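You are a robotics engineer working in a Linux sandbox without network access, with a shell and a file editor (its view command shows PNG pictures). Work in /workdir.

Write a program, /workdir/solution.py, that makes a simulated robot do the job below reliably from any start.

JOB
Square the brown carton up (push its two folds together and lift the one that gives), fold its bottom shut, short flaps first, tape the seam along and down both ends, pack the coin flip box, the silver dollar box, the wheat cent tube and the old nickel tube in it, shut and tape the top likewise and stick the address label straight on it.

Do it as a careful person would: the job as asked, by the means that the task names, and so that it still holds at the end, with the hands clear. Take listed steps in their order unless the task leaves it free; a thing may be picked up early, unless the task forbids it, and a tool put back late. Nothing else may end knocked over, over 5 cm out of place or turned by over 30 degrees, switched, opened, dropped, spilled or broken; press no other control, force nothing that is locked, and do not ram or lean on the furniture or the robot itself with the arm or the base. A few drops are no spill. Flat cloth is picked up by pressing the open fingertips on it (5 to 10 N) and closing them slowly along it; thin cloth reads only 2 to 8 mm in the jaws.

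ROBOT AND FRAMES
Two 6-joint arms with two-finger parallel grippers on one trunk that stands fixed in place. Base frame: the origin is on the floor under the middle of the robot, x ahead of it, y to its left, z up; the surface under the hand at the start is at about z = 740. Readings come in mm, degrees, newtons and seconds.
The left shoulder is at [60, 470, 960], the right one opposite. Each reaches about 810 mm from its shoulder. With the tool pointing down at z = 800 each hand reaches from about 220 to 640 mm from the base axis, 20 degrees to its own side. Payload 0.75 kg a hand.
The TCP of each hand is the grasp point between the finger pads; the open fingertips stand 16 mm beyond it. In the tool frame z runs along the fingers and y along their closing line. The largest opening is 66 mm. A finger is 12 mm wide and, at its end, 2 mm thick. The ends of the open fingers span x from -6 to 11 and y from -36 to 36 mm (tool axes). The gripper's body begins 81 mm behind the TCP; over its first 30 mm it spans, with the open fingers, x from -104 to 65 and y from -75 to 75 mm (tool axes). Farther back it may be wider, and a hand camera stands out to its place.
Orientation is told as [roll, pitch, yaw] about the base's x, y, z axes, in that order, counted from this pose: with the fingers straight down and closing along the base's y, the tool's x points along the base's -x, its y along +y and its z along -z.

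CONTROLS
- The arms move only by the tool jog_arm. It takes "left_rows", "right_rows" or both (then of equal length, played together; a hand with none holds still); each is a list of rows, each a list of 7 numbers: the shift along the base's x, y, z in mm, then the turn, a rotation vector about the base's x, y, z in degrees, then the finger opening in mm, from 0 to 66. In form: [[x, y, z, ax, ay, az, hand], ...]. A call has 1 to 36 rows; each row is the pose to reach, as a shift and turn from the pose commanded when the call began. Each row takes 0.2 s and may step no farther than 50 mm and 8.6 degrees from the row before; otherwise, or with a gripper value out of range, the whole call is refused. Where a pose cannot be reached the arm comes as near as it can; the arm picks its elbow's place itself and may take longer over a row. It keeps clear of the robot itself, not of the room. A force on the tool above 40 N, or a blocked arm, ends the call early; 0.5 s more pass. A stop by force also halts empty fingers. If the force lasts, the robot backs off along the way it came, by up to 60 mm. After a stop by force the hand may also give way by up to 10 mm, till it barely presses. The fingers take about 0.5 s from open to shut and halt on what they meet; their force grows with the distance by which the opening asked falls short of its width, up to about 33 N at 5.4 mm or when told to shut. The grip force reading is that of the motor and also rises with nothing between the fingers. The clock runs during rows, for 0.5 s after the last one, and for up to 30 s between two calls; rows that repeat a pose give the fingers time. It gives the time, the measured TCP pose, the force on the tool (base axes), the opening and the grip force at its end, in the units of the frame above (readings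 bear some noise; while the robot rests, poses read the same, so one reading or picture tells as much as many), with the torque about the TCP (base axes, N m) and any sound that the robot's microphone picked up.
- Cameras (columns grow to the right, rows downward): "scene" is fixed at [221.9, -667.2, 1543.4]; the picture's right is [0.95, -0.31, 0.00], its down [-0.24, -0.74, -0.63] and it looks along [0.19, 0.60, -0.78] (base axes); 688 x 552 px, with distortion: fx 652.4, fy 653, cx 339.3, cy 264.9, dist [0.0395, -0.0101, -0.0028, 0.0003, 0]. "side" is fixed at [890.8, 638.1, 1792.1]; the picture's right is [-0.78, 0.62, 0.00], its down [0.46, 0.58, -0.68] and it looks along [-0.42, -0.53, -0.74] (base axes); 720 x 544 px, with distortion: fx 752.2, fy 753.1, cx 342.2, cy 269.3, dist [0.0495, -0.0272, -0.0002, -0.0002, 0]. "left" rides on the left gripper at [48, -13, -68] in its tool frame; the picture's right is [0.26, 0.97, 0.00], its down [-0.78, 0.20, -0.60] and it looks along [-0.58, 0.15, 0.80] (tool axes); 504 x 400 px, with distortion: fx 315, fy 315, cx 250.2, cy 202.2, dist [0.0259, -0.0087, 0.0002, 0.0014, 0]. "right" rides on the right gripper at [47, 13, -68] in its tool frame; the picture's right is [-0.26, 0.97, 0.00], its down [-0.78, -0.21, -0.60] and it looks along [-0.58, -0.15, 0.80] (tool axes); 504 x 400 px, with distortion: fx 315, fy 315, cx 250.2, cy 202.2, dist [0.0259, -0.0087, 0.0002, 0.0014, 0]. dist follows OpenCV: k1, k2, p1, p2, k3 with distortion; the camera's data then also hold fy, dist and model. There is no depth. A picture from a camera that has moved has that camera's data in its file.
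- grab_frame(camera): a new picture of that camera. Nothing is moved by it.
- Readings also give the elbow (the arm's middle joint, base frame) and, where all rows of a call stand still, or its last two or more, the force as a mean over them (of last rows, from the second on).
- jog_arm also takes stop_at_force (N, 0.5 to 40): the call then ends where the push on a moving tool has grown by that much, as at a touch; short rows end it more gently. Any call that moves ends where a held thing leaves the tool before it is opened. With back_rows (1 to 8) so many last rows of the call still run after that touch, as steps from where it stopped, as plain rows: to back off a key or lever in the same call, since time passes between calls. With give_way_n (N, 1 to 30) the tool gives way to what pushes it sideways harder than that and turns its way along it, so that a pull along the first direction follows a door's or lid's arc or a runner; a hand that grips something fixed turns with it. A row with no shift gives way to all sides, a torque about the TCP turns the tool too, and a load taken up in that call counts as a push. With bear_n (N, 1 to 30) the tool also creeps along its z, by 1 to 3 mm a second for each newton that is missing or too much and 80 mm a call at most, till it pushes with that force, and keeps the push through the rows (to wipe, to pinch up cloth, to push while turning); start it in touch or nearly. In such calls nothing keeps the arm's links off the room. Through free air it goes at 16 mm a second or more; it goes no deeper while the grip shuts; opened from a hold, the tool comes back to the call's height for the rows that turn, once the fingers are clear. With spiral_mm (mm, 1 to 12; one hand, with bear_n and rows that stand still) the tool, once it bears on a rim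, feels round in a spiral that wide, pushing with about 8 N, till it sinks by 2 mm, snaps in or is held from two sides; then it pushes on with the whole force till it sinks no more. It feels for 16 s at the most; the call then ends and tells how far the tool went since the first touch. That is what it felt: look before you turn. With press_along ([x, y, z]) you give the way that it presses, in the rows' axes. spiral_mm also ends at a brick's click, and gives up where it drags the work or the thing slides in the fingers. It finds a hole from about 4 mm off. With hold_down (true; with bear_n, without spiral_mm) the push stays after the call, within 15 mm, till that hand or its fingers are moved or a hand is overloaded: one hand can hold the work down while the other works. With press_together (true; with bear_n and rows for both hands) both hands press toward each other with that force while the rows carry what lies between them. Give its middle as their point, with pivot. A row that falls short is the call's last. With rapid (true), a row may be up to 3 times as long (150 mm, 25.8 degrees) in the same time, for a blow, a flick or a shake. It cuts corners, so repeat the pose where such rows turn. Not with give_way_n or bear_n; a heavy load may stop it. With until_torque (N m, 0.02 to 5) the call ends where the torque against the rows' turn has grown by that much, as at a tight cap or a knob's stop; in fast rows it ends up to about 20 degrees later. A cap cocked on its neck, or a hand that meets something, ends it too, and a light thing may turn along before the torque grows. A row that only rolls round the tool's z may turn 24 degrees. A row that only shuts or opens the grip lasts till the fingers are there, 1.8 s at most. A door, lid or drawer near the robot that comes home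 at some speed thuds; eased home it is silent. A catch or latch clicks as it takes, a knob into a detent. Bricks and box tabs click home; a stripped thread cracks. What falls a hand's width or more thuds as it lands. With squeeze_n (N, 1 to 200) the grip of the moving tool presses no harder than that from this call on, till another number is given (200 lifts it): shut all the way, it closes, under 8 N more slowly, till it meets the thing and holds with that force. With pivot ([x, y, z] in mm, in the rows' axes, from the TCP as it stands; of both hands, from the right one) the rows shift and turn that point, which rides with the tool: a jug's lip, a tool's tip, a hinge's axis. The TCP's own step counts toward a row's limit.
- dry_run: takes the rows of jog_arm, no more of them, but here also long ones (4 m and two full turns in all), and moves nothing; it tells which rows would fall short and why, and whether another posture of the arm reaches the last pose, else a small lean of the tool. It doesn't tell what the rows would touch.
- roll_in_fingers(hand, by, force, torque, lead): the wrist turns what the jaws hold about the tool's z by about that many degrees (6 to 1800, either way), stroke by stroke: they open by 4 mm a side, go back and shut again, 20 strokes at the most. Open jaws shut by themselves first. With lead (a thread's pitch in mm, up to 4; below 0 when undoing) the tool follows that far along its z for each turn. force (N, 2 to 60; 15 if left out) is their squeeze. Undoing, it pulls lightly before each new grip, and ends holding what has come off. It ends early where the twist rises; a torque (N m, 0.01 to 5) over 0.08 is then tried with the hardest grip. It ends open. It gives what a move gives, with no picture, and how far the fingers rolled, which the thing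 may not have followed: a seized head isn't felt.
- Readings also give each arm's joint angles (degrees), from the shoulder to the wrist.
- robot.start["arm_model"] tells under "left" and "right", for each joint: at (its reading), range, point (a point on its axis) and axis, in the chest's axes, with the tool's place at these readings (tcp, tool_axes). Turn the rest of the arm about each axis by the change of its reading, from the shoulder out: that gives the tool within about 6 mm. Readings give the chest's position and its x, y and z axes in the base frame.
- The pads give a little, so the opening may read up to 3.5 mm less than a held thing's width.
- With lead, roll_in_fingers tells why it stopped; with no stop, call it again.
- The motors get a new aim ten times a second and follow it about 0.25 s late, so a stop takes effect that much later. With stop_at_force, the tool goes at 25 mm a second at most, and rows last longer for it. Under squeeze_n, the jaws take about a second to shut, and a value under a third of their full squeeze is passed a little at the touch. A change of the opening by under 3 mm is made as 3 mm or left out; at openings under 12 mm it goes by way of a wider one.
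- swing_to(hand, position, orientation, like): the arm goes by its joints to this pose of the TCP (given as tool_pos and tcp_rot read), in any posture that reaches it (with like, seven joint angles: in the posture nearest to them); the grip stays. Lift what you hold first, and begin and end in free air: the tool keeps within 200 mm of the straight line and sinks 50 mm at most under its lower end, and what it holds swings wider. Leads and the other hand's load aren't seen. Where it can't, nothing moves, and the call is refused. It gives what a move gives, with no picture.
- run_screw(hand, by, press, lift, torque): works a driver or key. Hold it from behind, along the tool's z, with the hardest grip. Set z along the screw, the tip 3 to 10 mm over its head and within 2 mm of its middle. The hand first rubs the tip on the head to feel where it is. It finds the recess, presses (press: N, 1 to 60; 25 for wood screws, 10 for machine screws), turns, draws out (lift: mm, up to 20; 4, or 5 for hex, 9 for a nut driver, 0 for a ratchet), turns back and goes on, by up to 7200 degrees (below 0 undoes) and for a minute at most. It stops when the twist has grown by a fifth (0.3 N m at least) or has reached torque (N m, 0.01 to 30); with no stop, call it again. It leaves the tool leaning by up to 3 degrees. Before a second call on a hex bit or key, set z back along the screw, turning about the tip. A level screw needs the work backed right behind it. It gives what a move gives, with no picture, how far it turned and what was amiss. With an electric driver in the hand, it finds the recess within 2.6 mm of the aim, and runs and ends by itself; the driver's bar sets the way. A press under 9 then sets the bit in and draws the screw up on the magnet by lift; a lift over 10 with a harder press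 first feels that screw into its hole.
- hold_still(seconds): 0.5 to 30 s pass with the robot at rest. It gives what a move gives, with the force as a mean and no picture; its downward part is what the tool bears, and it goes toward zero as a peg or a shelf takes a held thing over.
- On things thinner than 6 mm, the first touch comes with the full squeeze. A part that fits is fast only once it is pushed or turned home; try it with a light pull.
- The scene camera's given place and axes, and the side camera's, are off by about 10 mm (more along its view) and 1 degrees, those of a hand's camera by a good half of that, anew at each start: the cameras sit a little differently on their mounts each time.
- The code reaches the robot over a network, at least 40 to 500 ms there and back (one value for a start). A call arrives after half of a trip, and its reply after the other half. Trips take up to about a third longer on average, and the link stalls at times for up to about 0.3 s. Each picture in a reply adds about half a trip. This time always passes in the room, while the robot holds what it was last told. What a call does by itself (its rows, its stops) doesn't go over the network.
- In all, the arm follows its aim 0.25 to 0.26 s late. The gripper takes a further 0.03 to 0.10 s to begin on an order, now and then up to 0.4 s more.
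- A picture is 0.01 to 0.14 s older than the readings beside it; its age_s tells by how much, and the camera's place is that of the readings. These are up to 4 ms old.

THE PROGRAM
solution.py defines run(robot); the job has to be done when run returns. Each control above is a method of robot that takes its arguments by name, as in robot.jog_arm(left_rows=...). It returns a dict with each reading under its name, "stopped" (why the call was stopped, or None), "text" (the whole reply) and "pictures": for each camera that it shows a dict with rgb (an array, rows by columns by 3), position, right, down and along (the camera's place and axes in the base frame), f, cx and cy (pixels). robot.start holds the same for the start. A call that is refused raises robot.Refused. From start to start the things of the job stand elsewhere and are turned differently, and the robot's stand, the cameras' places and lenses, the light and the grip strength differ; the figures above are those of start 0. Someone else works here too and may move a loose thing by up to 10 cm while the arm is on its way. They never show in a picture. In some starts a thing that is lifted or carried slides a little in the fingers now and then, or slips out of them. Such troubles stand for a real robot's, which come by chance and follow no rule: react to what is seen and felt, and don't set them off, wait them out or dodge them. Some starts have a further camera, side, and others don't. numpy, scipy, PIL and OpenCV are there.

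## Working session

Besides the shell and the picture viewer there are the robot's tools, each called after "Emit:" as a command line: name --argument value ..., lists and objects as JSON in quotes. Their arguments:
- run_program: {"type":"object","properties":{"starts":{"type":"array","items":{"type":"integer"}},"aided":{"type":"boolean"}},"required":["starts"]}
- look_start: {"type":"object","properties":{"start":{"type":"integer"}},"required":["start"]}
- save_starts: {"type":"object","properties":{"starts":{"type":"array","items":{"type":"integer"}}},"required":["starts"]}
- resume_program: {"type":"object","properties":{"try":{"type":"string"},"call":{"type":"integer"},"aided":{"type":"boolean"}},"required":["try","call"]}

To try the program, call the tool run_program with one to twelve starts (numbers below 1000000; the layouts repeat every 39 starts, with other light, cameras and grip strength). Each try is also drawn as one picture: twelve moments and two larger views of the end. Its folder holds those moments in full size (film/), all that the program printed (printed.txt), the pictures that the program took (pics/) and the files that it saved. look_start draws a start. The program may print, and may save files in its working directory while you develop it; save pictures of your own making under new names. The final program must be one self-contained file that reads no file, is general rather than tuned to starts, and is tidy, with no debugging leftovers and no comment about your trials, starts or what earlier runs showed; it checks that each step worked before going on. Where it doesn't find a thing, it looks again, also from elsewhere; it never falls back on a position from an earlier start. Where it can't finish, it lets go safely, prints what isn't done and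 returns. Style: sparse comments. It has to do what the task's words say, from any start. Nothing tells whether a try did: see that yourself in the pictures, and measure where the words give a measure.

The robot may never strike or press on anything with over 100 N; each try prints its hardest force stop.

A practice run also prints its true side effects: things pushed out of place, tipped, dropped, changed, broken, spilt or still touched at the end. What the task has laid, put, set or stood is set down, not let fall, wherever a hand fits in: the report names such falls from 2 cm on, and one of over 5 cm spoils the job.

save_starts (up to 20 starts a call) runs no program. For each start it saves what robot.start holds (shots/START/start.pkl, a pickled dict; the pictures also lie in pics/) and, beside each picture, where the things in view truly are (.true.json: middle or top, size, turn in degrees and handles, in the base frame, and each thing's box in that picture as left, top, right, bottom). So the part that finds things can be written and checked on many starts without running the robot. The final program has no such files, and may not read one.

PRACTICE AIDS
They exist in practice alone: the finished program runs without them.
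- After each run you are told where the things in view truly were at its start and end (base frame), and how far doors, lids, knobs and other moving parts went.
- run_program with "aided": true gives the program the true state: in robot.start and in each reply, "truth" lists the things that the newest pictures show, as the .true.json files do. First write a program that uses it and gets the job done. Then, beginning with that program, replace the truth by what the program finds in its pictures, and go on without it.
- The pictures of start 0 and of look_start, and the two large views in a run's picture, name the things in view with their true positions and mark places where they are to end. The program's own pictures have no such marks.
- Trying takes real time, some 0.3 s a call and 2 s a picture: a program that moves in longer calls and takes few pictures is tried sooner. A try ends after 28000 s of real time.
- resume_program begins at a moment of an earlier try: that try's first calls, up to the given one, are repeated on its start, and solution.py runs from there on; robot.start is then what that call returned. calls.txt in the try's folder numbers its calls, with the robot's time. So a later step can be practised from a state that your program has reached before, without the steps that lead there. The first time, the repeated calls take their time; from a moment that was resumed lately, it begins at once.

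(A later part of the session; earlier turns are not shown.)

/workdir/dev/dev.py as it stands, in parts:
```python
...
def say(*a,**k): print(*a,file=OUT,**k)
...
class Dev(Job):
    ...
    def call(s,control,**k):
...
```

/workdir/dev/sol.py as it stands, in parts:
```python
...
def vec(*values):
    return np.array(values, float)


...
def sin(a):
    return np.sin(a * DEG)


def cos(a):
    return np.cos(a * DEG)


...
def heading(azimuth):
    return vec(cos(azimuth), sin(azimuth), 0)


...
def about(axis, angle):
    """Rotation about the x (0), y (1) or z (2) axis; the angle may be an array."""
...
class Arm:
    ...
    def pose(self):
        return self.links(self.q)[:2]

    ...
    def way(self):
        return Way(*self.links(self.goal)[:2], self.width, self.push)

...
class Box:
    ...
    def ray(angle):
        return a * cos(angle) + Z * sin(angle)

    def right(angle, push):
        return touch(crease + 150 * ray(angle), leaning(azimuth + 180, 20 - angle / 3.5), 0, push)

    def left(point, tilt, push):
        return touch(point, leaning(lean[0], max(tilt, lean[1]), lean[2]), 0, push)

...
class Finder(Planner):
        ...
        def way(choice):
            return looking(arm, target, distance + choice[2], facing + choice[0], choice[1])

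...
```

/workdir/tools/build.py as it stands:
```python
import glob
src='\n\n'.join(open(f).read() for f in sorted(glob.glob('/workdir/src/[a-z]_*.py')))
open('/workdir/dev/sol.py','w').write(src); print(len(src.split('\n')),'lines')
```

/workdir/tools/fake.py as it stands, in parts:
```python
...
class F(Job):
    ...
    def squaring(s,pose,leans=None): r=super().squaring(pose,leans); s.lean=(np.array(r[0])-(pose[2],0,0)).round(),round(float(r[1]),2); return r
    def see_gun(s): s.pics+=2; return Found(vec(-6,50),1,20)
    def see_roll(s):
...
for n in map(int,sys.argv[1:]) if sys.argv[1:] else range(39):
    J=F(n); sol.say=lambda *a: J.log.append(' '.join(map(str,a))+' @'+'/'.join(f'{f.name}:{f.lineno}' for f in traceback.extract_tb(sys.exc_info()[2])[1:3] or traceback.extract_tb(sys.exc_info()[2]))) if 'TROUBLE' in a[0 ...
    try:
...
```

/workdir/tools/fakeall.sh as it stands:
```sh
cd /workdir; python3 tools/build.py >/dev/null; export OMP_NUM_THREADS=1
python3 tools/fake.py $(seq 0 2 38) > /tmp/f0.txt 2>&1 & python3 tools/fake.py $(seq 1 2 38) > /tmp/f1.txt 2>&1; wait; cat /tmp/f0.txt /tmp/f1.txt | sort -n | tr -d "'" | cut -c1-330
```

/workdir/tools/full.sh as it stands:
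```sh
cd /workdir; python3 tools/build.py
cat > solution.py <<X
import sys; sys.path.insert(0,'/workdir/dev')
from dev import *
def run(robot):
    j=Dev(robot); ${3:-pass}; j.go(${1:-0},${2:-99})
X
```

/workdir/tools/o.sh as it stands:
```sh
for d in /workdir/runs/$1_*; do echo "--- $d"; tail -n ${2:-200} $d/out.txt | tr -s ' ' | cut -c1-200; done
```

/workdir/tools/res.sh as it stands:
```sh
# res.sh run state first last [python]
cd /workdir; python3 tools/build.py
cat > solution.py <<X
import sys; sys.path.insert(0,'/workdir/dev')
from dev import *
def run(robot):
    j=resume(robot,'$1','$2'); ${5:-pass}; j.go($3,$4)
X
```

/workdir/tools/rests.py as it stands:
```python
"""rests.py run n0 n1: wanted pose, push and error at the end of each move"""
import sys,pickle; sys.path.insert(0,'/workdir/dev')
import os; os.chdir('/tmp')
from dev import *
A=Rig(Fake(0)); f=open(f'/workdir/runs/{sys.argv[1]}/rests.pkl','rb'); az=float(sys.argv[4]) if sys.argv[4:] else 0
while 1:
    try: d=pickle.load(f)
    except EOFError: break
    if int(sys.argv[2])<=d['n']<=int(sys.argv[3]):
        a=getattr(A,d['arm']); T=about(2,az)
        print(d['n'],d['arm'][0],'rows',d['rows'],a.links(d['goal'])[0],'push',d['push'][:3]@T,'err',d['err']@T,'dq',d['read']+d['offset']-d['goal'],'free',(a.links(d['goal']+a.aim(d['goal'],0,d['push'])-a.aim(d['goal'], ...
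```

```bash
cd /workdir && sed -i 's/sol.say=lambda \*a: J.log/sol.say=lambda *a,**k: J.log/' tools/fake.py && sed -i 's/| sort -n | tr/| grep -E "^[0-9]" | sort -n | tr/' tools/fakeall.sh && python3 tools/build.py && export OMP_NUM_THREADS=1 && (python3 tools/fake.py 3 22 & python3 tools/fake.py 5 9; wait) 2>&1 | cut -c1-300 | tail -20
```

```text
2327 lines
5 FAILED shutting and taping the bottom: the tape gun sits askew in the fingers 449 [ 428. -156.  127.] 0 (array([30., 24., 64.]), 0.44) {'view_from>carton.lT': -11}   TROUBLE present_gun the tape gun sits askew in the fingers @present_gun:2099
3 FAILED shutting and taping the bottom: the tape gun sits askew in the fingers 455 [ 428. -186.  127.] 0 (array([45., 18., 13.]), 0.1) {'view_from>carton.lT': -25}   TROUBLE present_gun the tape gun sits askew in the fingers @present_gun:2099
22 FAILED shutting and taping the bottom: the tape gun sits askew in the fingers 450 [ 443. -156.  127.] 0 (array([  0.,  30., -73.]), 0.84) {'view_from>carton.lT': -17}   TROUBLE present_gun the tape gun sits askew in the fingers @present_gun:2099
9 FAILED shutting and taping the bottom: the tape gun sits askew in the fingers 458 [ 428. -171.  127.] 0 (array([ 15.,  24., -64.]), 0.47) {'view_from>carton.lT': -19}   TROUBLE present_gun the tape gun sits askew in the fingers @present_gun:2099
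```

```bash
cd /workdir && sed -i 's/return Found(vec(-6,50),1,20)/return Found(vec(-6,50),1,40)/' tools/fake.py && export OMP_NUM_THREADS=1 && (python3 tools/fake.py 3 22 & python3 tools/fake.py 5 9; wait) 2>&1 | cut -c1-300 | tail -20
```

```text
5 ok 886 [ 428. -156.  127.] 0 (array([30., 24., 64.]), 0.44) {'view_from>carton.lT': -11} cos0.59
3 ok 863 [ 428. -186.  127.] 0 (array([45., 18., 13.]), 0.1) {'view_from>carton.lT': -25} cos0.53 cos0.56
22 ok 903 [ 443. -156.  127.] 0 (array([  0.,  30., -73.]), 0.84) {'view_from>carton.lT': -17} cos0.61 cos0.62
9 ok 857 [ 428. -171.  127.] 0 (array([ 15.,  24., -64.]), 0.47) {'view_from>carton.lT': -19} cos0.61 cos0.59
```

```bash
cd /workdir && sh tools/full.sh
```

```text
2327 lines
```

Emit:
run_program --starts '[42,61]' --aided true

```text
start 42: the program ran to its end; ended at 1111 s after 492 calls; force stops 0; side effects: none; picture: runs/093_start42/film.png
truly, at the start (base frame, mm): brown carton middle [476.0, -214.0, 742.0], turned -110.0 degrees; coin flip box middle [319.0, 148.0, 768.0], turned 86.0 degrees; brown carton inside top [437.0, -200.0, 818.0], turned -110.0 degrees; silver dollar box middle [411.0, 141.0, 761.0], turned 86.0 degrees; wheat cent tube middle [352.0, 1.0, 762.0], turned 86.0 degrees; old nickel tube middle [356.0, 61.0, 762.0], turned 86.0 degrees; address label middle [517.0, 36.0, 815.0], turned -78.0 degrees; goods board middle [359.0, 83.0, 744.0], turned 86.0 degrees; label feeder middle [543.0, 41.0, 777.0], turned -78.0 degrees; brown carton back bottom flap middle [345.0, -326.0, 751.0], turned to 0.0 degrees (shut 90.0, open 0.0); brown carton back wall middle [426.0, -355.0, 751.0], turned to 178.0 degrees (shut 90.0, open 0.0); brown carton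 right bottom flap middle [336.0, -360.0, 744.0], turned to -0.0 degrees (shut 90.0, open 0.0); brown carton front bottom flap middle [395.0, -185.0, 742.0], turned to 0.0 degrees (shut 90.0, open 0.0); brown carton left bottom flap middle [411.0, -153.0, 748.0], turned to 0.0 degrees (shut 90.0, open 0.0); brown carton left wall middle [488.0, -181.0, 748.0], turned to 2.0 degrees (shut 90.0, open 0.0); brown carton back top flap middle [507.0, -384.0, 751.0], turned to 0.0 degrees (shut 90.0, open 0.0)
truly, at the end (base frame, mm): brown carton middle [367.0, -240.0, 790.0], turned 126.0 degrees; address label middle [407.0, -205.0, 840.0], turned -145.0 degrees; red tape gun middle [449.0, -583.0, 769.0], turned 28.0 degrees; brown carton left top flap middle [472.0, -254.0, 834.0], turned to 90.0 degrees (shut 90.0, open 0.0); brown carton front top flap middle [398.0, -217.0, 838.0], turned to 90.3 degrees (shut 90.0, open 0.0); brown carton left wall middle [495.0, -285.0, 790.0], turned to 89.4 degrees (shut 90.0, open 0.0); brown carton back top flap middle [460.0, -171.0, 838.0], turned to 90.1 degrees (shut 90.0, open 0.0)
truly, parts that move: brown carton back bottom flap turns from 90 (shut) to 0 (open) degrees: 0 at the start, -1.7 to 90.3 on the way, 90 at the end; brown carton back wall turns from 90 (shut) to 0 (open) degrees: 178 at the start, 45 to 178 on the way, 90.6 at the end; brown carton right bottom flap turns from 90 (shut) to 0 (open) degrees: -0 at the start, -0 to 155.7 on the way, 89.7 at the end; brown carton front bottom flap turns from 90 (shut) to 0 (open) degrees: 0 at the start, -1.5 to 90.3 on the way, 90 at the end; brown carton left bottom flap turns from 90 (shut) to 0 (open) degrees: 0 at the start, -2.7 to 155.6 on the way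, 89.7 at the end; brown carton left wall turns from 90 (shut) to 0 (open) degrees: 2 at the start, 2 to 135 on the way, 89.4 at the end; brown carton back top flap turns from 90 (shut) to 0 (open) degrees: 0 at the start, -2.8 to 90.4 on the way, 90.1 at the end; brown carton front top flap turns from 90 (shut) to 0 (open) degrees: 0 at the start, -1.2 to 90.5 on the way, 90.3 at the end

start 61: the program ran to its end; ended at 875 s after 211 calls; force stops 0; side effects: none; picture: runs/093_start61/film.png
truly, at the start (base frame, mm): brown carton middle [432.0, -71.0, 742.0], turned -91.0 degrees; coin flip box middle [382.0, 231.0, 768.0], turned -88.0 degrees; brown carton inside top [390.0, -70.0, 818.0], turned -91.0 degrees; silver dollar box middle [290.0, 229.0, 761.0], turned -88.0 degrees; wheat cent tube middle [334.0, 374.0, 762.0], turned -88.0 degrees; old nickel tube middle [336.0, 314.0, 762.0], turned -88.0 degrees; address label middle [572.0, 190.0, 815.0], turned -110.0 degrees; goods board middle [336.0, 292.0, 744.0], turned -88.0 degrees; brown carton left bottom flap middle [350.0, -34.0, 748.0], turned to 0.0 degrees (shut 90.0, open 0.0); brown carton front bottom flap middle [346.0, -69.0, 742.0], turned to 0.1 degrees (shut 90.0, open 0.0); label feeder middle [597.0, 181.0, 777.0], turned -110.0 degrees; brown carton left wall middle [433.0, -36.0, 748.0], turned to 2.0 degrees (shut 90.0, open 0.0); brown carton back bottom flap middle [343.0, -219.0, 751.0], turned to 0.0 degrees (shut 90.0, open 0.0); brown carton back wall middle [429.0, -221.0, 751.0], turned to 178.0 degrees (shut 90.0, open 0.0); brown carton left top flap middle [515.0, -38.0, 748.0], turned to 0.0 degrees (shut 90.0, open 0.0); brown carton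 front top flap middle [518.0, -73.0, 742.0], turned to 0.1 degrees (shut 90.0, open 0.0)
truly, at the end (base frame, mm): brown carton middle [454.0, 44.0, 785.0], turned -85.0 degrees; coin flip box middle [382.0, 231.0, 768.0], turned -88.0 degrees; brown carton inside top [414.0, 10.0, 855.0], turned -85.0 degrees; silver dollar box middle [290.0, 229.0, 761.0], turned -88.0 degrees; wheat cent tube middle [334.0, 374.0, 762.0], turned -88.0 degrees; old nickel tube middle [336.0, 314.0, 762.0], turned -88.0 degrees; address label middle [572.0, 190.0, 815.0], turned -110.0 degrees; brown carton back bottom flap middle [378.0, -84.0, 879.0], turned to 0.0 degrees (shut 90.0, open 0.0)
truly, parts that move: brown carton left bottom flap turns from 90 (shut) to 0 (open) degrees: 0 at the start, 0 to 0 on the way, 0 at the end; brown carton front bottom flap turns from 90 (shut) to 0 (open) degrees: 0.1 at the start, 0.1 to 0.4 on the way, 0.4 at the end; brown carton left wall turns from 90 (shut) to 0 (open) degrees: 2 at the start, 2 to 135 on the way, 60.5 at the end; brown carton back bottom flap turns from 90 (shut) to 0 (open) degrees: 0 at the start, 0 to 0 on the way, 0 at the end; brown carton back wall turns from 90 (shut) to 0 (open) degrees: 178 at the start, 45 to 178 on the way, 119.5 at the end; brown carton left top flap turns from 90 (shut) to 0 (open) degrees: 0 at the start, 0 to 1.4 on the way, 1.4 at the end; brown carton front top flap turns from 90 (shut) to 0 (open) degrees: 0.1 at the start, 0.1 to 0.2 on the way, 0.2 at the end; brown carton back top flap turns from 90 (shut) to 0 (open) degrees: 0 at the start, 0 to 0 on the way, 0 at the end
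```

```bash
cd /workdir; sh tools/o.sh 093 | cut -c1-190 | grep -v "shows\|^#48 [tlbocws]"
```

```text
--- /workdir/runs/093_start42
#48 gun [ 371.3 -642.3 27.7] m41 err [2.3 1.7 0.7] 
#48 feeder [517.9 36.8 12.3] m45 err [0.9 0.8 0.3] 
SAVED 0 call 48 t 89.1 == 0 survey done, real 140
#53 carton [ 451.8 -282.7 -109.3] m20 err [1.5 1.8 0.7] 
#60 carton [ 367.4 -267.4 -110.2] m21 err [ 1.1 1.1 -0.2] 
#68 carton [ 366.9 -268.9 -111.5] m18 err [ 0.5 -0.5 -1.5] 
 buckle [46. 24. 64.] 4 real 4.6 opened [-31.4 -80.4 122.7] [ 2.1 -2.1 1.8]
#82 sleeve [ 395.4 -210.3 -101.5 82.9] true m19 ([393.0, -213.0, 742.0], -102.0, 0) 96.2 83.8 83.8
#99 box [ 432.3 -190.9 126.7 95.1 1.1 -3.1 -2.7 -1.2] m24 true l0(0,2,0) r1(4,1,0) n-0(1,4,0) f1(3,-0,0)
SAVED 1 call 99 t 244.2 == 1 square_up done, real 170
#110 box [ 434.6 -185.1 125.1 92.3 -0.9 62.3 -1.7 -4.5] m25 true l0(-0,2,0) r65(4,-0,0) n-0(2,3,0) f-1(1,-1,0)
#123 box [ 435.7 -184.8 124.4 92.1 60.9 62.8 -2.3 -4.3] m29 true l63(1,1,0) r65(4,0,0) n-1(2,3,0) f-1(2,-1,0)
#127 STOP stopped in row 7 (right hand): the held thing left the tool; the commanded pose is now the measured one
#134 box [ 428.6 -175. 123.8 91.9 101.8 62.5 -1.9 -5.1] m27 true l104(0,2,0) r65(4,0,0) n-1(2,3,0) f-1(2,-1,0)
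#138 STOP stopped in row 2 (right hand): the held thing left the tool; the commanded pose is now the measured one
#145 box [ 436.4 -188.9 124.2 91.5 84. 72.9 -3.5 -3.5] m27 true l86(-0,2,0) r76(4,1,0) n-1(2,3,0) f-1(4,-1,0)
#149 STOP stopped in row 6 (right hand): the held thing left the tool; the commanded pose is now the measured one
#156 box [ 441.2 -198.1 125.4 92. 84.1 89.9 -2.7 -4.1] m28 true l86(-0,2,0) r92(4,0,0) n-1(2,3,0) f-1(2,-1,0)
#180 box [ 443.5 -201.2 125. 92.8 89.7 92.3 87.4 88.3] m26 true l90(-2,-2,0) r90(2,2,0) n90(-1,2,0) f90(0,-2,0)
#185 gun [ 370.1 -642.2 27.8] m42 err [1.1 1.8 0.8] 
 grip r 22.3 11.6N grip r 21.8 27.7N gun in hand [-11.1 41.9] 40.333332
 true gun tilt (88, 0)
 heard 6 0
 at left wall err [ 0.4 -0. 2.1] 201
 heard 11 0
 heard 12 1
#211 gun [ 375.2 -640.1 27.8] m46 err [ 1.2 0.9 -0.2] 
#217 box [ 443.3 -197.9 124. 91.6 90. 90. 90. 90. ] m37 true l90(1,1,0) r90(5,2,0) n90(3,3,0) f90(3,-1,0)
 tape [19. 17. 16. 15.]
 tape [85. 85. 84. 87. 86. 85. 86. 84. 86. 86. 85. 86. 86. 86. 86. 87. 87. 88. 88. 87. 88.]
 tape [71. 66. 65. 65.]
SAVED 2 call 219 t 525.6 == 2 close done, real 362
#234 roll 2 [ 421.5 -189.8 126.8 87.8 0.1 -3.9 -1.1 -3. ] m25 true l-0(-0,1,0) r0(4,1,0) n1(2,3,0) f0(2,-1,0)
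SAVED 3 call 234 t 567.9 == 3 turn_over done, real 44
#240 old nickel tube [357.1 62. 175.8 746.6 85. 28. 28. ] m43 err [ 1.1 1. -0.2 -1.4] 
 grip r 27.4 28.4N check box [ 423.6 -186.3 127.4 89.4 2.1 -4. -4. 0.3] 29.357143
#257 wheat cent tube [352.8 1.7 -2.5 745.6 85. 28. 28. ] m31 err [ 0.8 -0.3 1.5 -2.4] 
 grip r 27.4 27.8N check box [ 424.4 -186.1 127.9 89.7 2.5 -5.7 -3.3 -0.9] 27.815166
#274 coin flip box [319.9 149.1 84.9 747. 70. 54. 40. ] m48 err [ 0.9 1.1 -1.1 -1. ] 
 grip l 52.6 28.1N #288 coin flip box [317.7 40.2 60. 747.4 70. 54. 40. ] m56 err [ 0.7 1.2 0. -0.6] 
 grip r 52.5 27.6N check box [ 424.4 -185.3 127.7 89.3 2.4 -6.1 -4. -1.4] 24.944315
#305 silver dollar box [411.6 142.5 -5.4 747.5 54. 54. 26. ] m33 err [ 0.6 1.5 -1.4 -0.5] 
 grip l 53.2 28.1N #319 silver dollar box [319.4 40.7 -30.2 747.6 54. 54. 26. ] m51 err [ 1.4 0.7 -0.2 -0.4] 
 grip r 53.1 28.2N check box [ 424.3 -184.8 127.8 89.1 2.4 -7.2 -4.1 -1.6] 25.141531
#339 box [ 421.7 -190.7 126.9 88. 0.5 -3.8 -0. -5.5] m21 true l-0(-0,-1,0) r0(3,-0,0) n1(2,2,0) f-1(2,-2,0)
SAVED 4 call 339 t 757.4 == 4 pack done, real 198
#350 box [ 420.7 -190.3 126.9 88.6 1.5 60.2 0.3 -5.3] m22 true l-0(1,-1,0) r63(4,0,0) n1(3,2,0) f-1(2,-3,0)
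#361 box [ 421.8 -190. 126.3 87.9 61.7 60. 0.4 -4.7] m27 true l63(0,1,0) r63(4,0,0) n1(2,3,0) f-1(2,-2,0)
#371 box [ 423.2 -192.4 126.8 87.8 59.9 80.5 -0.9 -4. ] m29 true l63(-1,1,0) r83(3,0,0) n1(1,2,0) f-1(2,-1,0)
#382 box [ 420.1 -188.9 126.4 87.8 80.9 79.1 -1.9 -4.2] m28 true l83(0,1,0) r83(4,1,0) n1(2,3,0) f-1(2,-1,0)
#409 box [ 421.6 -191.5 127.8 89.1 92.8 94. 87.8 88. ] m29 true l92(-2,-2,0) r92(2,0,0) n90(-1,1,0) f90(1,-3,0)
#414 gun [ 375.5 -640.2 27.9] m45 err [ 1.5 0.8 -0.1] 
 grip r 21.8 10.6N grip r 21.8 27.7N gun in hand [-9.5 41.7] 41.971962
 true gun tilt (88, 0)
 heard 6 0
#427 Fl30 #428 Fl31 at left wall err [-1.8 0.7 0.9] 430
 heard 11 0
 heard 12 2
#440 gun [ 375.2 -640.9 28.3] m44 err [0.2 2.1 0.3] 
#446 box [ 427.7 -190.8 125.7 89.9 90. 90. 90. 90. ] m41 true l90(2,2,0) r90(6,2,0) n90(4,3,0) f90(4,-0,0)
 tape [23. 23. 27. 28.]
 tape [87. 86. 89. 87. 84. 87. 87. 84. 87. 85. 85. 85. 84. 85. 85. 83. 85. 82. 83. 81. 85.]
 tape [57. 54. 54. 54.]
SAVED 5 call 448 t 1021.0 == 5 close done, real 355
#454 feeder [518.1 36.4 12.4] m48 err [1.1 0.4 0.4] 
 label on feeder [np.float64(-12.5), np.float64(-24.833333333333332), np.float64(-23.333333333333332)]
 check box [ 430.1 -193.6 126.3 91.4 90. 90. 90. 90. ] 32.92823
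#490 box [ 428.2 -190. 126.1 90. 90. 90. 90. 90. ] m28 true l90(2,2,0) r90(6,2,0) n90(4,4,0) f90(4,0,0)
 label 0.9063601409634681 -23.854698859901827 -0.6035148464538054 60.258335
SAVED 6 call 490 t 1102.1 == 6 label done, real 109
SAVED 7 call 492 t 1111.2 == 7 park done, real 6
doubts [] times {'swing_to': [5.0, 4.0, 4.0, 0.0], 'jog_arm': [324.0, 1103.0, 1107.0, 749.0], 'grab_frame': [163.0, 125.0, 0.0, 0.0]}
--- /workdir/runs/093_start61
#48 gun [ 361.2 -487.4 20.7] m41 err [3.2 3.6 0.7] 
#48 feeder [570.4 189.7 -19.2] m50 err [-1.6 -0.3 0.8] 
SAVED 0 call 48 t 111.9 == 0 survey done, real 150
#53 carton [ 430.8 -145.9 -90.7] m20 err [0.1 0.1 0.3] 
#60 carton [451.1 -85.5 -91.1] m19 err [-0.3 0.5 0.9] 
#68 carton [453. -83.4 -92. ] m15 err [1.6 2.6 0. ] 
 buckle [ 16. 24. -64.] 4 real 4.7 opened [ -2. -86. 124.] [ 3. 2.1 -0.8]
#87 carton [283.7 0.1 -88.6] m6 err [-176.9 30.8 -3.6] MISSED
#91 carton [282.8 0.1 -88.8] m6 err [-177.7 30.8 -3.8] MISSED
#91 sleeve [454.1 5.8 -92. 90. ] true m6 ([454.0, 44.0, 785.0], -85.0, 23) 60.5 119.5 60.5
 TROUBLE go_on the carton is not to be seen
#107 carton [283. 0.2 -88.7] m6 err [-177.6 30.9 -3.7] MISSED
#111 carton [283. 0.2 -88.7] m6 err [-177.6 30.9 -3.7] MISSED
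#111 sleeve [454.1 5.8 -92. 90. ] true m6 ([454.0, 44.0, 785.0], -85.0, 23) 60.5 119.5 60.5
 TROUBLE go_on the carton is not to be seen
#127 carton [283.8 0.3 -88.2] m6 err [-176.8 31. -3.2] MISSED
#131 carton [283.8 0. -88.6] m6 err [-176.8 30.7 -3.6] MISSED
#131 sleeve [454.1 5.8 -92. 90. ] true m6 ([454.0, 44.0, 785.0], -85.0, 23) 60.5 119.5 60.5
 TROUBLE go_on the carton is not to be seen
#147 carton [283.3 0.8 -88.4] m6 err [-177.3 31.5 -3.4] MISSED
#151 carton [282.6 0.4 -88.6] m6 err [-177.9 31.1 -3.6] MISSED
#151 sleeve [454.1 5.8 -92. 90. ] true m6 ([454.0, 44.0, 785.0], -85.0, 23) 60.5 119.5 60.5
 TROUBLE go_on the carton is not to be seen
#167 carton [283.4 -0.4 -88.3] m6 err [-177.1 30.4 -3.3] MISSED
#171 carton [283.9 -0.1 -88.7] m6 err [-176.6 30.6 -3.7] MISSED
#171 sleeve [454.1 5.8 -92. 90. ] true m6 ([454.0, 44.0, 785.0], -85.0, 23) 60.5 119.5 60.5
 TROUBLE go_on the carton is not to be seen
#187 carton [283.3 0.1 -88.4] m6 err [-177.3 30.8 -3.4] MISSED
#191 carton [283.7 0.2 -88.6] m7 err [-176.9 30.9 -3.6] MISSED
#191 sleeve [454.1 5.8 -92. 90. ] true m7 ([454.0, 44.0, 785.0], -85.0, 23) 60.5 119.5 60.5
 TROUBLE go_on the carton is not to be seen
#207 carton [283.3 -0.1 -88.6] m6 err [-177.2 30.6 -3.6] MISSED
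#211 carton [283.5 0.2 -88.6] m6 err [-177.1 30.9 -3.6] MISSED
#211 sleeve [454.1 5.8 -92. 90. ] true m6 ([454.0, 44.0, 785.0], -85.0, 23) 60.5 119.5 60.5
 TROUBLE go_on the carton is not to be seen
f.sleeve[3] >= 70))
 ~~~~~~~~~~~~^^^^^^^^^^^^^^^^^^^^^^^^^^^^^^^^^^^^^^^^^^^^^^^^^^^^^^^^^^^^^^^^^^^^^^^^^^^
 File "/workdir/dev/sol.py", line 1786, in attempt
 then()
 ~~~~^^
 File "/workdir/dev/sol.py", line 1923, in <lambda>
 self.attempt(go_on, tries=7, then=lambda: self.see_carton(stands=self.sleeve[3] >= 70))
 ~~~~~~~~~~~~~~~^^^^^^^^^^^^^^^^^^^^^^^^^^^^^
 File "/workdir/dev/dev.py", line 75, in see_carton
 try: return super().see_carton(**k)
 ~~~~~~~~~~~~~~~~~~^^^^^
 File "/workdir/dev/sol.py", line 1612, in see_carton
 raise Failed('the carton is not to be seen')
sol.Failed: the carton is not to be seen

doubts [] times {'swing_to': [2.0, 1.0, 2.0, 0.0], 'jog_arm': [96.0, 548.0, 870.0, 301.0], 'grab_frame': [113.0, 121.0, 0.0, 0.0]}
```

View /workdir/runs/093_start61/film.png

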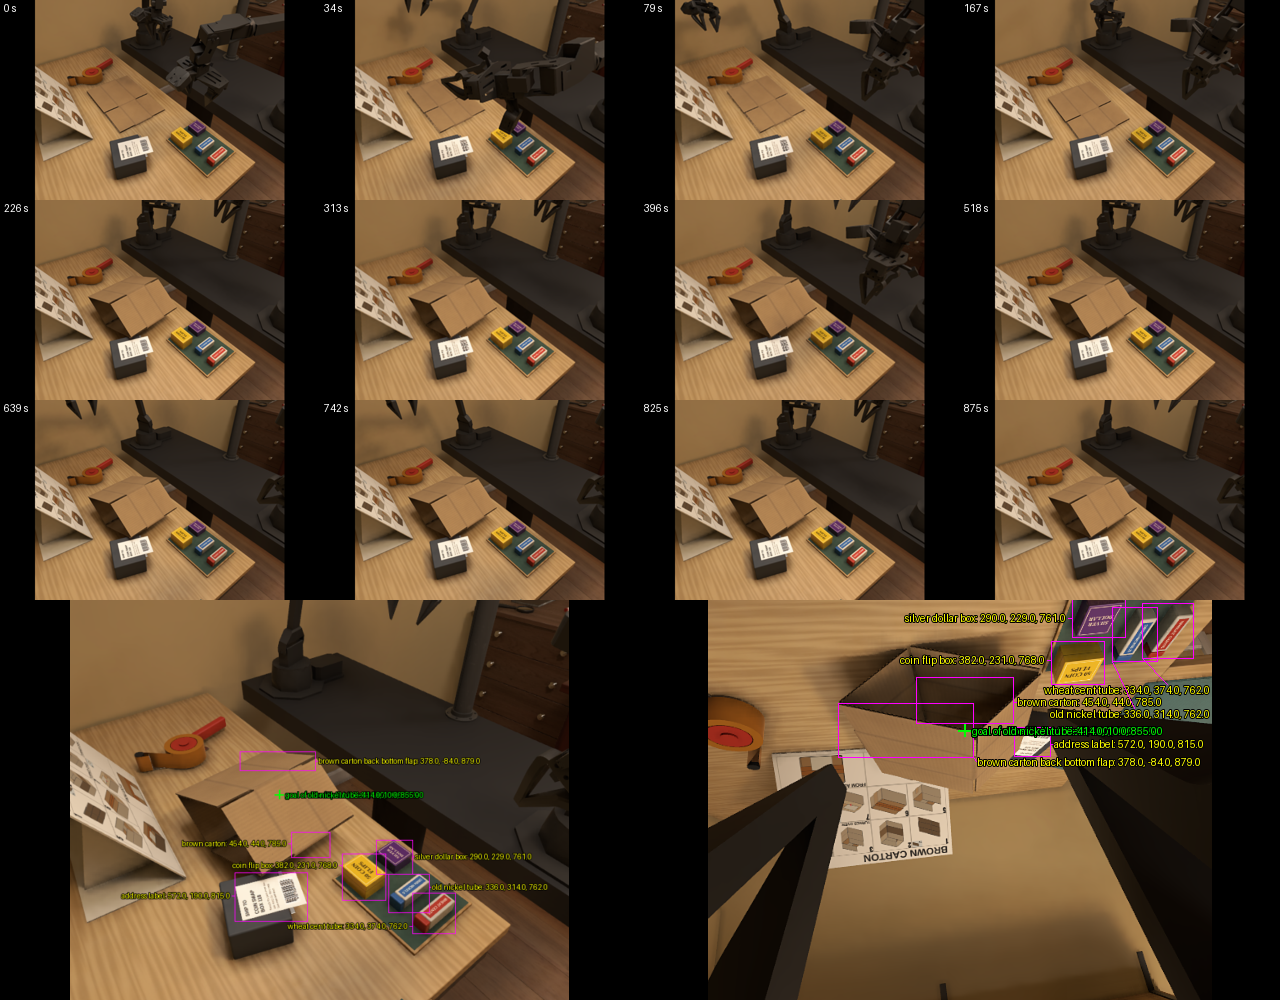

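```bash
cd /workdir && sed -n 60,84p runs/093_start61/calls.txt | cut -c1-120; cat tools/shots.py; python3 tools/rests.py 093_start61 69 80 -92; ls runs/093_start61/pics | grep png | sed -n 28,60p | tr '\n' ' '
```

```text
60 167.6 s grab_frame
61 173.3 s jog_arm
62 175.2 s jog_arm
63 179.6 s jog_arm
64 181.4 s jog_arm
65 181.9 s grab_frame
66 182.6 s grab_frame
67 183.4 s grab_frame
68 184.2 s grab_frame
69 187.9 s jog_arm
70 189.5 s jog_arm
71 191.4 s jog_arm
72 194.2 s jog_arm
73 200.0 s jog_arm
74 207.6 s jog_arm
75 214.5 s jog_arm
76 220.6 s jog_arm
77 221.1 s grab_frame
78 225.0 s jog_arm
79 225.4 s grab_frame
80 226.2 s grab_frame
81 226.9 s grab_frame
82 234.9 s jog_arm
83 235.4 s grab_frame
84 240.0 s jog_arm
"""shots.py run n1 n2 ...: montage of logged pictures"""
import sys; sys.path.insert(0,'/workdir/dev')
import os; os.chdir('/tmp')
from dev import *
ims=[]
for arg in sys.argv[1:]:
    if 'start' in arg: S=pickle.load(open(f'/workdir/runs/{arg}/log.pkl','rb'))[1]; continue
    n,*crop=arg.split(':'); d=min(S,key=lambda d:abs(d['n']-int(n))); im=cv2.imdecode(d['rgb'],1)
    if crop: x,y,w=map(int,crop[0].split(',')); im=im[y:y+w*4//5,x:x+w]
    im=cv2.resize(im,(500,400),interpolation=cv2.INTER_CUBIC); cv2.putText(im,f"{d['n']} {d['name']}",(4,14),0,.5,(255,255,0),1); ims.append(im)
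while len(ims)%3: ims.append(0*ims[0])
cv2.imwrite('/workdir/v/a.jpg',np.vstack([np.hstack(ims[i:i+3]) for i in range(0,len(ims),3)])[...,::-1])
69 l rows None [453.2 118.7 773.7] push [0. 0. 0.] err [-0.2  0.   1.2] dq [-0.  -0.2  0.   0.4  0.1 -0.5] free [0. 0. 0.]
69 r rows None [ 445.8 -292.4  773.3] push [0. 0. 0.] err [ 0.3 -0.4  0.2] dq [-0.  -0.  -0.  -0.2  0.2  0.1] free [ 0. -0.  0.]
70 l rows None [453.2 118.7 757.7] push [0. 0. 0.] err [-1.3 -0.6  0.6] dq [ 0.  -0.1 -0.   0.9  0.5 -1.2] free [-0. -0. -0.]
70 r rows None [ 445.8 -292.4  757.3] push [0. 0. 0.] err [-0.2  0.   0.4] dq [-0.  -0.1  0.   0.2  0.  -0.5] free [0. 0. 0.]
71 l rows None [453.2 118.7 756.7] push [ 0.  0. -6.] err [-0.9  0.3 -0.7] dq [ 0.1  0.1  0.   0.2 -0.  -0.1] free [-3.1 -4.2 -7.9]
71 r rows None [ 445.8 -292.4  756.3] push [ 0.  0. -6.] err [-0.1  0.1  0.3] dq [-0.  -0.1  0.1  0.2 -0.1 -0.3] free [ 1.6 -3.6 -4.9]
72 r rows None [ 446.7 -266.5  760.6] push [-2. -0.  0.] err [-2.2 -1.9  0.7] dq [ 0.2 -0.1  0.2  0.4  0.1 -0.1] free [-4.4 -1.7  0.6]
73 l rows None [453.2 118.7 756.7] push [ 2.2  0.  -8. ] err [-2.2  2.9 -0.8] dq [ 0.4  0.2 -0.2 -0.1  0.   0.1] free [ 1.5 -8.9 -9.4]
73 r rows None [ 447.1 -196.3  881.5] push [-3. -0.  0.] err [0.1 1.  1.1] dq [-0.2 -0.1 -0.1  0.3 -0.  -0.1] free [-7.4 -4.1  0.9]
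74 l rows None [451.8  35.5 928. ] push [ 2.4 -0.1 -0.1] err [-20.4  10.3 -14.9] dq [ 2.2  0.6  1.   1.7  0.1 -0.5] free [ 5.9 -5.7  0.6]
74 r rows None [ 450.  -112.9  909.3] push [-2.4  0.1  0.5] err [ 3.6  8.2 10.4] dq [-0.9 -0.8 -0.6  0.1 -0.1  0.2] free [-5.9 -4.4  1.2]
75 l rows None [456.9 163.6 851.1] push [0. 0. 0.] err [ 0.8 -0.5 -0.6] dq [-0.1  0.1 -0.1  0.2 -0.  -0. ] free [-0.  0.  0.]
75 r rows None [ 448.  -169.6  956. ] push [0. 0. 0.] err [-0.1 -1.3 -1.7] dq [ 0.  -0.2  0.6  0.2 -0.5 -0.3] free [0. 0. 0.]
76 l rows None [ 131.1  124.4 1176. ] push [0. 0. 0.] err [ 0.8  0.7 -1.1] dq [ 0.2  0.3 -0.1 -0.2  0.1  0.1] free [0. 0. 0.]
78 r rows None [ 275.6  -56.5 1108.1] push [0. 0. 0.] err [-0.1 -0.7 -0.5] dq [ 0.  -0.   0.1  0.1 -0.  -0. ] free [0. 0. 0.]
059_scene.png 060_side.png 065_right.png 066_scene.png 067_side.png 071_right.png 073_right.png 074_scene.png 075_side.png 081_left.png 082_right.png 083_scene.png 084_side.png 096_left.png 098_right.png 099_scene.png 100_side.png 102_left.png 105_right.png 106_scene.png 107_side.png 110_right.png 111_scene.png 112_side.png 119_left.png 122_right.png 123_scene.png 124_side.png 126_left.png 129_right.png 130_scene.png 131_side.png 134_right.png 
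```

```bash
cd /workdir && python3 tools/rests.py 091_start47 73 75 -85; python3 tools/rests.py 091_start53 61 63 -97;  python3 tools/rests.py 093_start42 73 75 -111; python3 tools/shots.py 093_start61 65 66 68 77 79 81
```

```text
73 l rows None [449.8  55.7 756.7] push [ 2.2 -0.  -8. ] err [-0.8 -0.1  2.3] dq [ 0.1 -0.4  0.3 -0.4  0.1  0.6] free [ -0.7  -8.6 -10.8]
73 r rows None [ 477.1 -261.9  881. ] push [-3.  0.  0.] err [0.1 0.1 1.7] dq [-0.1 -0.4  0.3  0.2 -0.4 -0.1] free [-9.1 -2.8  0.6]
74 l rows None [455.  -28.2 929. ] push [ 2.4 -0.  -0.2] err [-18.6  12.4 -21.5] dq [ 1.9  0.8  1.4  1.5  0.2 -0.9] free [ 4.3 -5.9  0.6]
74 r rows None [ 470.2 -178.7  908.8] push [-2.4  0.   0.6] err [6.9 9.3 6.9] dq [-1.3 -0.  -1.3  0.2  0.4  0.2] free [-7.6 -3.5  1.1]
75 l rows None [444.8 100.  852.6] push [0. 0. 0.] err [ 0.4 -0.5 -1.1] dq [-0.2  0.1  0.   0.1 -0.3 -0.1] free [-0.  0. -0.]
75 r rows None [ 474.9 -235.3  955.4] push [0. 0. 0.] err [-1.1 -0.4  0.2] dq [ 0.1  0.1 -0.1  0.1  0.2  0.2] free [ 0. -0.  0.]
61 l rows None [427.8  48.6 757. ] push [ 2.2 -0.  -8. ] err [-1.4  3.1  3.9] dq [ 0.4 -0.4 -0.  -0.5  0.1  0.3] free [  1.4  -9.4 -10.6]
61 r rows None [ 393.  -264.2  884.3] push [-3.  0.  0.] err [ 0.2 -0.2  0.5] dq [-0.1 -0.1  0.1  0.1 -0.  -0.1] free [-5.4 -2.5  0.9]
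62 l rows None [417.  -34.4 931.5] push [ 2.4 -0.1 -0.1] err [-21.4  13.  -16.5] dq [ 2.3  0.7  1.1  1.5  0.2 -0.8] free [ 6.1 -6.4  0.5]
62 r rows None [ 403.7 -181.5  912.1] push [-2.4  0.1  0.5] err [ 5.5 11.3  7.1] dq [-1.7 -0.5 -0.7  0.3  0.1 -0.5] free [-4.5 -2.9  1.2]
63 l rows None [434.5  93.1 854.9] push [0. 0. 0.] err [ 0.5 -0.5 -0.9] dq [-0.2  0.   0.1  0.4 -0.4 -0.4] free [-0. -0.  0.]
63 r rows None [ 396.5 -237.8  958.8] push [0. 0. 0.] err [-0.6 -0.5 -1.2] dq [-0.   0.2 -0.1  0.3  0.1 -0.2] free [-0.  0.  0.]
73 l rows None [438.9 -77.9 756.7] push [ 2.2 -0.  -8. ] err [1.1 2.6 1.7] dq [-0.   0.2 -0.7  0.3 -0.2  0.1] free [  5.4 -12.5 -16. ]
73 r rows None [ 324.  -375.   883.7] push [-3.  0.  0.] err [ 0.3  0.2 -0.2] dq [-0.1 -0.2  0.3  0.1 -0.4 -0.2] free [-3.5 -0.8  0.9]
74 l rows None [ 405.4 -159.3  930.6] push [ 2.4 -0.1 -0.1] err [-29.4  20.3  -6.6] dq [2.8 0.1 0.4 0.3 0.6 1.6] free [10.3 -8.5  0.4]
74 r rows None [ 354.6 -297.3  911.5] push [-2.4  0.1  0.5] err [10.3 14.8  2.3] dq [-2.7 -0.1 -0.4 -0.6  0.2  0.5] free [-3.1 -1.3  1. ]
75 l rows None [454.3 -40.1 853.7] push [0. 0. 0.] err [-0.  -0.3 -0.6] dq [-0.  -0.   0.2  0.  -0.3  0.1] free [0. 0. 0.]
75 r rows None [ 333.8 -350.1  958.2] push [0. 0. 0.] err [-1.3 -0.3 -1.4] dq [ 0.   0.3 -0.1  0.3 -0.1 -0.1] free [ 0. -0. -0.]
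```

View /workdir/v/a.jpg

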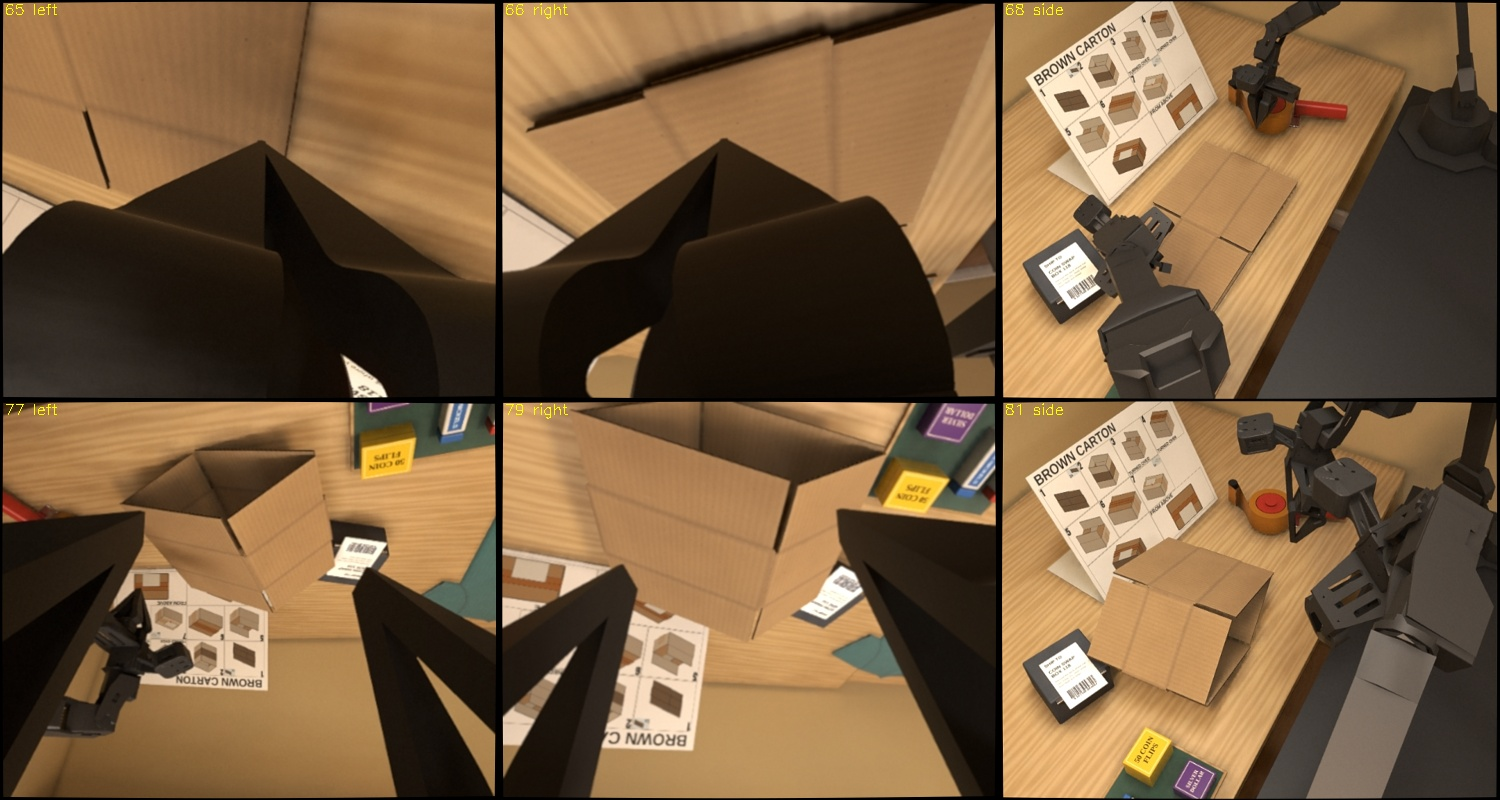

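```bash
cd /workdir && cat > dev/openx.py <<'E'
from dev import *
def watch_opening(j,cam='side'):
    mb=j.move_both
    def move_both(runs,**k):
        n=len(list(runs.values())[0])
        if len(runs)<2 or n<7: return mb(runs,**k)
        for i in range(n):
            mb({a:w[i:i+1] for a,w in runs.items()},**dict(k,rest=k.get('rest',1) if i==n-1 else 0))
            r=j.call('grab_frame',camera=cam); cv2.imwrite(f'w_{j.n:04d}.jpg',r['pictures'][cam]['rgb'][...,::-1])
            T={t['name']:t for t in r['truth']}; c=T.get('brown carton'); w=T.get('brown carton left wall') or T.get('brown carton back wall')
            s=''
            if c and w:
                sh=w['now'] if 'left' in w['name'] else 180-w['now']
                a=heading(c['yaw']); t=heading(c['yaw']+90); ray=lambda x:a*cos(x)+Z*sin(x); M=np.stack([a,t,Z],1)
                lf=vec(*c['centre'])-110*ray(-c['tilt']); cr=vec(*c['centre'])+110*ray(-c['tilt']); rf=cr+150*ray(sh-c['tilt'])
                s=f"yaw {c['yaw']} tilt {c['tilt']} shear {sh} crease {cr} Ltip-fold {(j.left.tip-lf)@M} Rtip-fold {(j.right.tip-rf)@M}"
            say(j.n,i,s,'eL',(j.left.pose[0]-j.left.way.p)@about(2,j.places['carton'][2]))
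    j.move_both=move_both
    def stop(*a,**k): raise KeyError('enough')
    j.see_carton=stop
E
sh tools/res.sh 093_start61 0 1 1 "from openx import watch_opening; watch_opening(j)"
```

```text
2327 lines
```

Emit:
resume_program --try "093_start61" --call 48 --aided true

```text
start 61: the program ran to its end; ended at 213 s after 42 calls; force stops 0; side effects: swap carton left is still touched; picture: runs/094_start61/film.png
truly, at the start (base frame, mm): brown carton middle [432.0, -71.0, 742.0], turned -91.0 degrees; coin flip box middle [382.0, 231.0, 768.0], turned -88.0 degrees; brown carton inside top [390.0, -70.0, 818.0], turned -91.0 degrees; silver dollar box middle [290.0, 229.0, 761.0], turned -88.0 degrees; wheat cent tube middle [334.0, 374.0, 762.0], turned -88.0 degrees; old nickel tube middle [336.0, 314.0, 762.0], turned -88.0 degrees; address label middle [572.0, 190.0, 815.0], turned -110.0 degrees; goods board middle [336.0, 292.0, 744.0], turned -88.0 degrees; brown carton left bottom flap middle [350.0, -34.0, 748.0], turned to 0.0 degrees (shut 90.0, open 0.0); brown carton front bottom flap middle [346.0, -69.0, 742.0], turned to 0.1 degrees (shut 90.0, open 0.0); label feeder middle [597.0, 181.0, 777.0], turned -110.0 degrees; brown carton left wall middle [433.0, -36.0, 748.0], turned to 2.0 degrees (shut 90.0, open 0.0); brown carton back bottom flap middle [343.0, -219.0, 751.0], turned to 0.0 degrees (shut 90.0, open 0.0); brown carton back wall middle [429.0, -221.0, 751.0], turned to 178.0 degrees (shut 90.0, open 0.0); brown carton left top flap middle [515.0, -38.0, 748.0], turned to 0.0 degrees (shut 90.0, open 0.0); brown carton front top flap middle [518.0, -73.0, 742.0], turned to 0.1 degrees (shut 90.0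, open 0.0)
truly, at the end (base frame, mm): brown carton middle [452.0, 53.0, 788.0], turned -91.0 degrees; coin flip box middle [382.0, 231.0, 768.0], turned -88.0 degrees; brown carton inside top [409.0, 21.0, 858.0], turned -91.0 degrees; silver dollar box middle [290.0, 229.0, 761.0], turned -88.0 degrees; wheat cent tube middle [334.0, 374.0, 762.0], turned -88.0 degrees; old nickel tube middle [336.0, 314.0, 762.0], turned -88.0 degrees; address label middle [572.0, 190.0, 815.0], turned -110.0 degrees; brown carton left wall middle [452.0, 97.0, 888.0], turned to 66.9 degrees (shut 90.0, open 0.0); brown carton left bottom flap middle [370.0, 99.0, 888.0], turned to 0.0 degrees (shut 90.0, open 0.0); brown carton left top flap middle [535.0, 96.0, 887.0], turned to 1.4 degrees (shut 90.0, open 0.0); brown carton back wall middle [450.0, -60.0, 892.0], turned to 113.1 degrees (shut 90.0, open 0.0); brown carton front bottom flap middle [365.0, 54.0, 788.0], turned to 0.1 degrees (shut 90.0, open 0.0); brown carton back bottom flap middle [364.0, -59.0, 892.0], turned to 0.0 degrees (shut 90.0, open 0.0); brown carton front top flap middle [538.0, 52.0, 789.0], turned to 0.8 degrees (shut 90.0, open 0.0); brown carton back top flap middle [536.0, -61.0, 892.0], turned to 0.0 degrees (shut 90.0, open 0.0); label feeder middle [597.0, 181.0, 777.0], turned -110.0 degrees
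truly, parts that move: brown carton left bottom flap turns from 90 (shut) to 0 (open) degrees: 0 at the start, 0 to 0 on the way, 0 at the end; brown carton front bottom flap turns from 90 (shut) to 0 (open) degrees: 0.1 at the start, 0.1 to 0.1 on the way, 0.1 at the end; brown carton left wall turns from 90 (shut) to 0 (open) degrees: 2 at the start, 2 to 135 on the way, 66.9 at the end; brown carton back bottom flap turns from 90 (shut) to 0 (open) degrees: 0 at the start, 0 to 0 on the way, 0 at the end; brown carton back wall turns from 90 (shut) to 0 (open) degrees: 178 at the start, 45 to 178 on the way, 113.1 at the end; brown carton left top flap turns from 90 (shut) to 0 (open) degrees: 0 at the start, 0 to 1.4 on the way, 1.4 at the end; brown carton front top flap turns from 90 (shut) to 0 (open) degrees: 0.1 at the start, 0.1 to 0.8 on the way, 0.8 at the end; brown carton back top flap turns from 90 (shut) to 0 (open) degrees: 0 at the start, 0 to 0 on the way, 0 at the end
```

```bash
cd /workdir && sh tools/o.sh 094 | cut -c1-170 | head -26; python3 - <<'E'
import cv2,glob,numpy as np
f=sorted(glob.glob('/workdir/runs/094_start61/w_*.jpg'))
ims=[cv2.imread(x) for x in f[2:14]]
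ims=[cv2.putText(cv2.resize(i[100:480,0:480],(400,316)),x[-8:-4],(4,14),0,.5,(0,255,255),1) for i,x in zip(ims,f[2:14])]
cv2.imwrite('/workdir/v/a.jpg',np.vstack([np.hstack(ims[i:i+4]) for i in range(0,12,4)]))
E
```

```text
--- /workdir/runs/094_start61
#53 carton [ 430.7 -146.1 -90.8] m20 err [ 0. -0.1 0.2] 
#60 carton [451.3 -85.9 -91.3] m19 err [-0.1 0.1 0.7] 
#68 carton [450.7 -84.3 -90.9] m16 err [-0.7 1.6 1.1] 
 buckle [ 15. 24. -64.] 4 real 4.8 opened [ -1.5 -86.5 123.9] [ 0.7 2. -0.6]
75 0 yaw -91.0 tilt 0 shear 54.7 crease [ 451.1 -109. 743. ] Ltip-fold [-1.7 -0.5 -0.5] Rtip-fold [-3.6 -2.6 0.6] eL [-0. -0. 0.1]
77 1 yaw -91.0 tilt 5 shear 62.5 crease [ 451.1 -107.6 744.4] Ltip-fold [-1.3 -0.7 0.5] Rtip-fold [-1. -2.2 -1.2] eL [-1.4 -0.2 -1.3]
79 2 yaw -91.0 tilt 13 shear 75.7 crease [ 451.1 -109.2 742.3] Ltip-fold [-0.5 -0.6 -0.6] Rtip-fold [-0.9 -2.6 -0.1] eL [ 1.4 -0.1 -0.7]
81 3 yaw -90.0 tilt 18 shear 91.5 crease [ 452. -109.6 742. ] Ltip-fold [-0.3 0.4 -0.3] Rtip-fold [-0.4 -4.7 -0.5] eL [ 1.9 -1.8 -0.7]
83 4 yaw -90.0 tilt 20 shear 101.9 crease [ 452. -110.4 742.4] Ltip-fold [-0.6 1.1 -0.4] Rtip-fold [-0.5 -5.5 -0.6] eL [ 2.4 -1.1 -0.4]
85 5 yaw -91.0 tilt 21 shear 110.8 crease [ 449.2 -110.7 741.6] Ltip-fold [-0.9 0.6 -0.1] Rtip-fold [-1.6 -3. 1.1] eL [ 3.8 -0.8 2.7]
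87 6 yaw -92.0 tilt 35 shear 124.7 crease [ 445.9 -108.1 741.9] Ltip-fold [ 0.1 0.3 -0.5] Rtip-fold [0.2 0.5 1.1] eL [ 0.9 -1.3 -0.9]
89 7 yaw -92.0 tilt 43 shear 135.0 crease [ 459.2 -117.4 753. ] Ltip-fold [-0.1 0.7 0.9] Rtip-fold [ 1. -3.4 0.1] eL [-21.1 11.8 -15.9]
 ~~~~^^
 File "/workdir/dev/sol.py", line 1923, in square_up
 self.attempt(go_on, tries=7, then=lambda: self.see_carton(stands=self.sleeve[3] >= 70))
 ~~~~~~~~~~~~^^^^^^^^^^^^^^^^^^^^^^^^^^^^^^^^^^^^^^^^^^^^^^^^^^^^^^^^^^^^^^^^^^^^^^^^^^^
 File "/workdir/dev/sol.py", line 1787, in attempt
 return step(*arguments)
 File "/workdir/dev/sol.py", line 1915, in go_on
 self.open_sheet()
 ~~~~~~~~~~~~~~~^^
 File "/workdir/dev/sol.py", line 1899, in open_sheet
 self.see_carton()
 ~~~~~~~~~~~~~~~^^
 File "/workdir/dev/openx.py", line 19, in stopTraceback (most recent call last):
  File "<stdin>", line 5, in <module>
    return _nx.concatenate(arrs, 1, dtype=dtype, casting=casting)
           ~~~~~~~~~~~~~~~^^^^^^^^^^^^^^^^^^^^^^^^^^^^^^^^^^^^^^^
ValueError: need at least one array to concatenate
```

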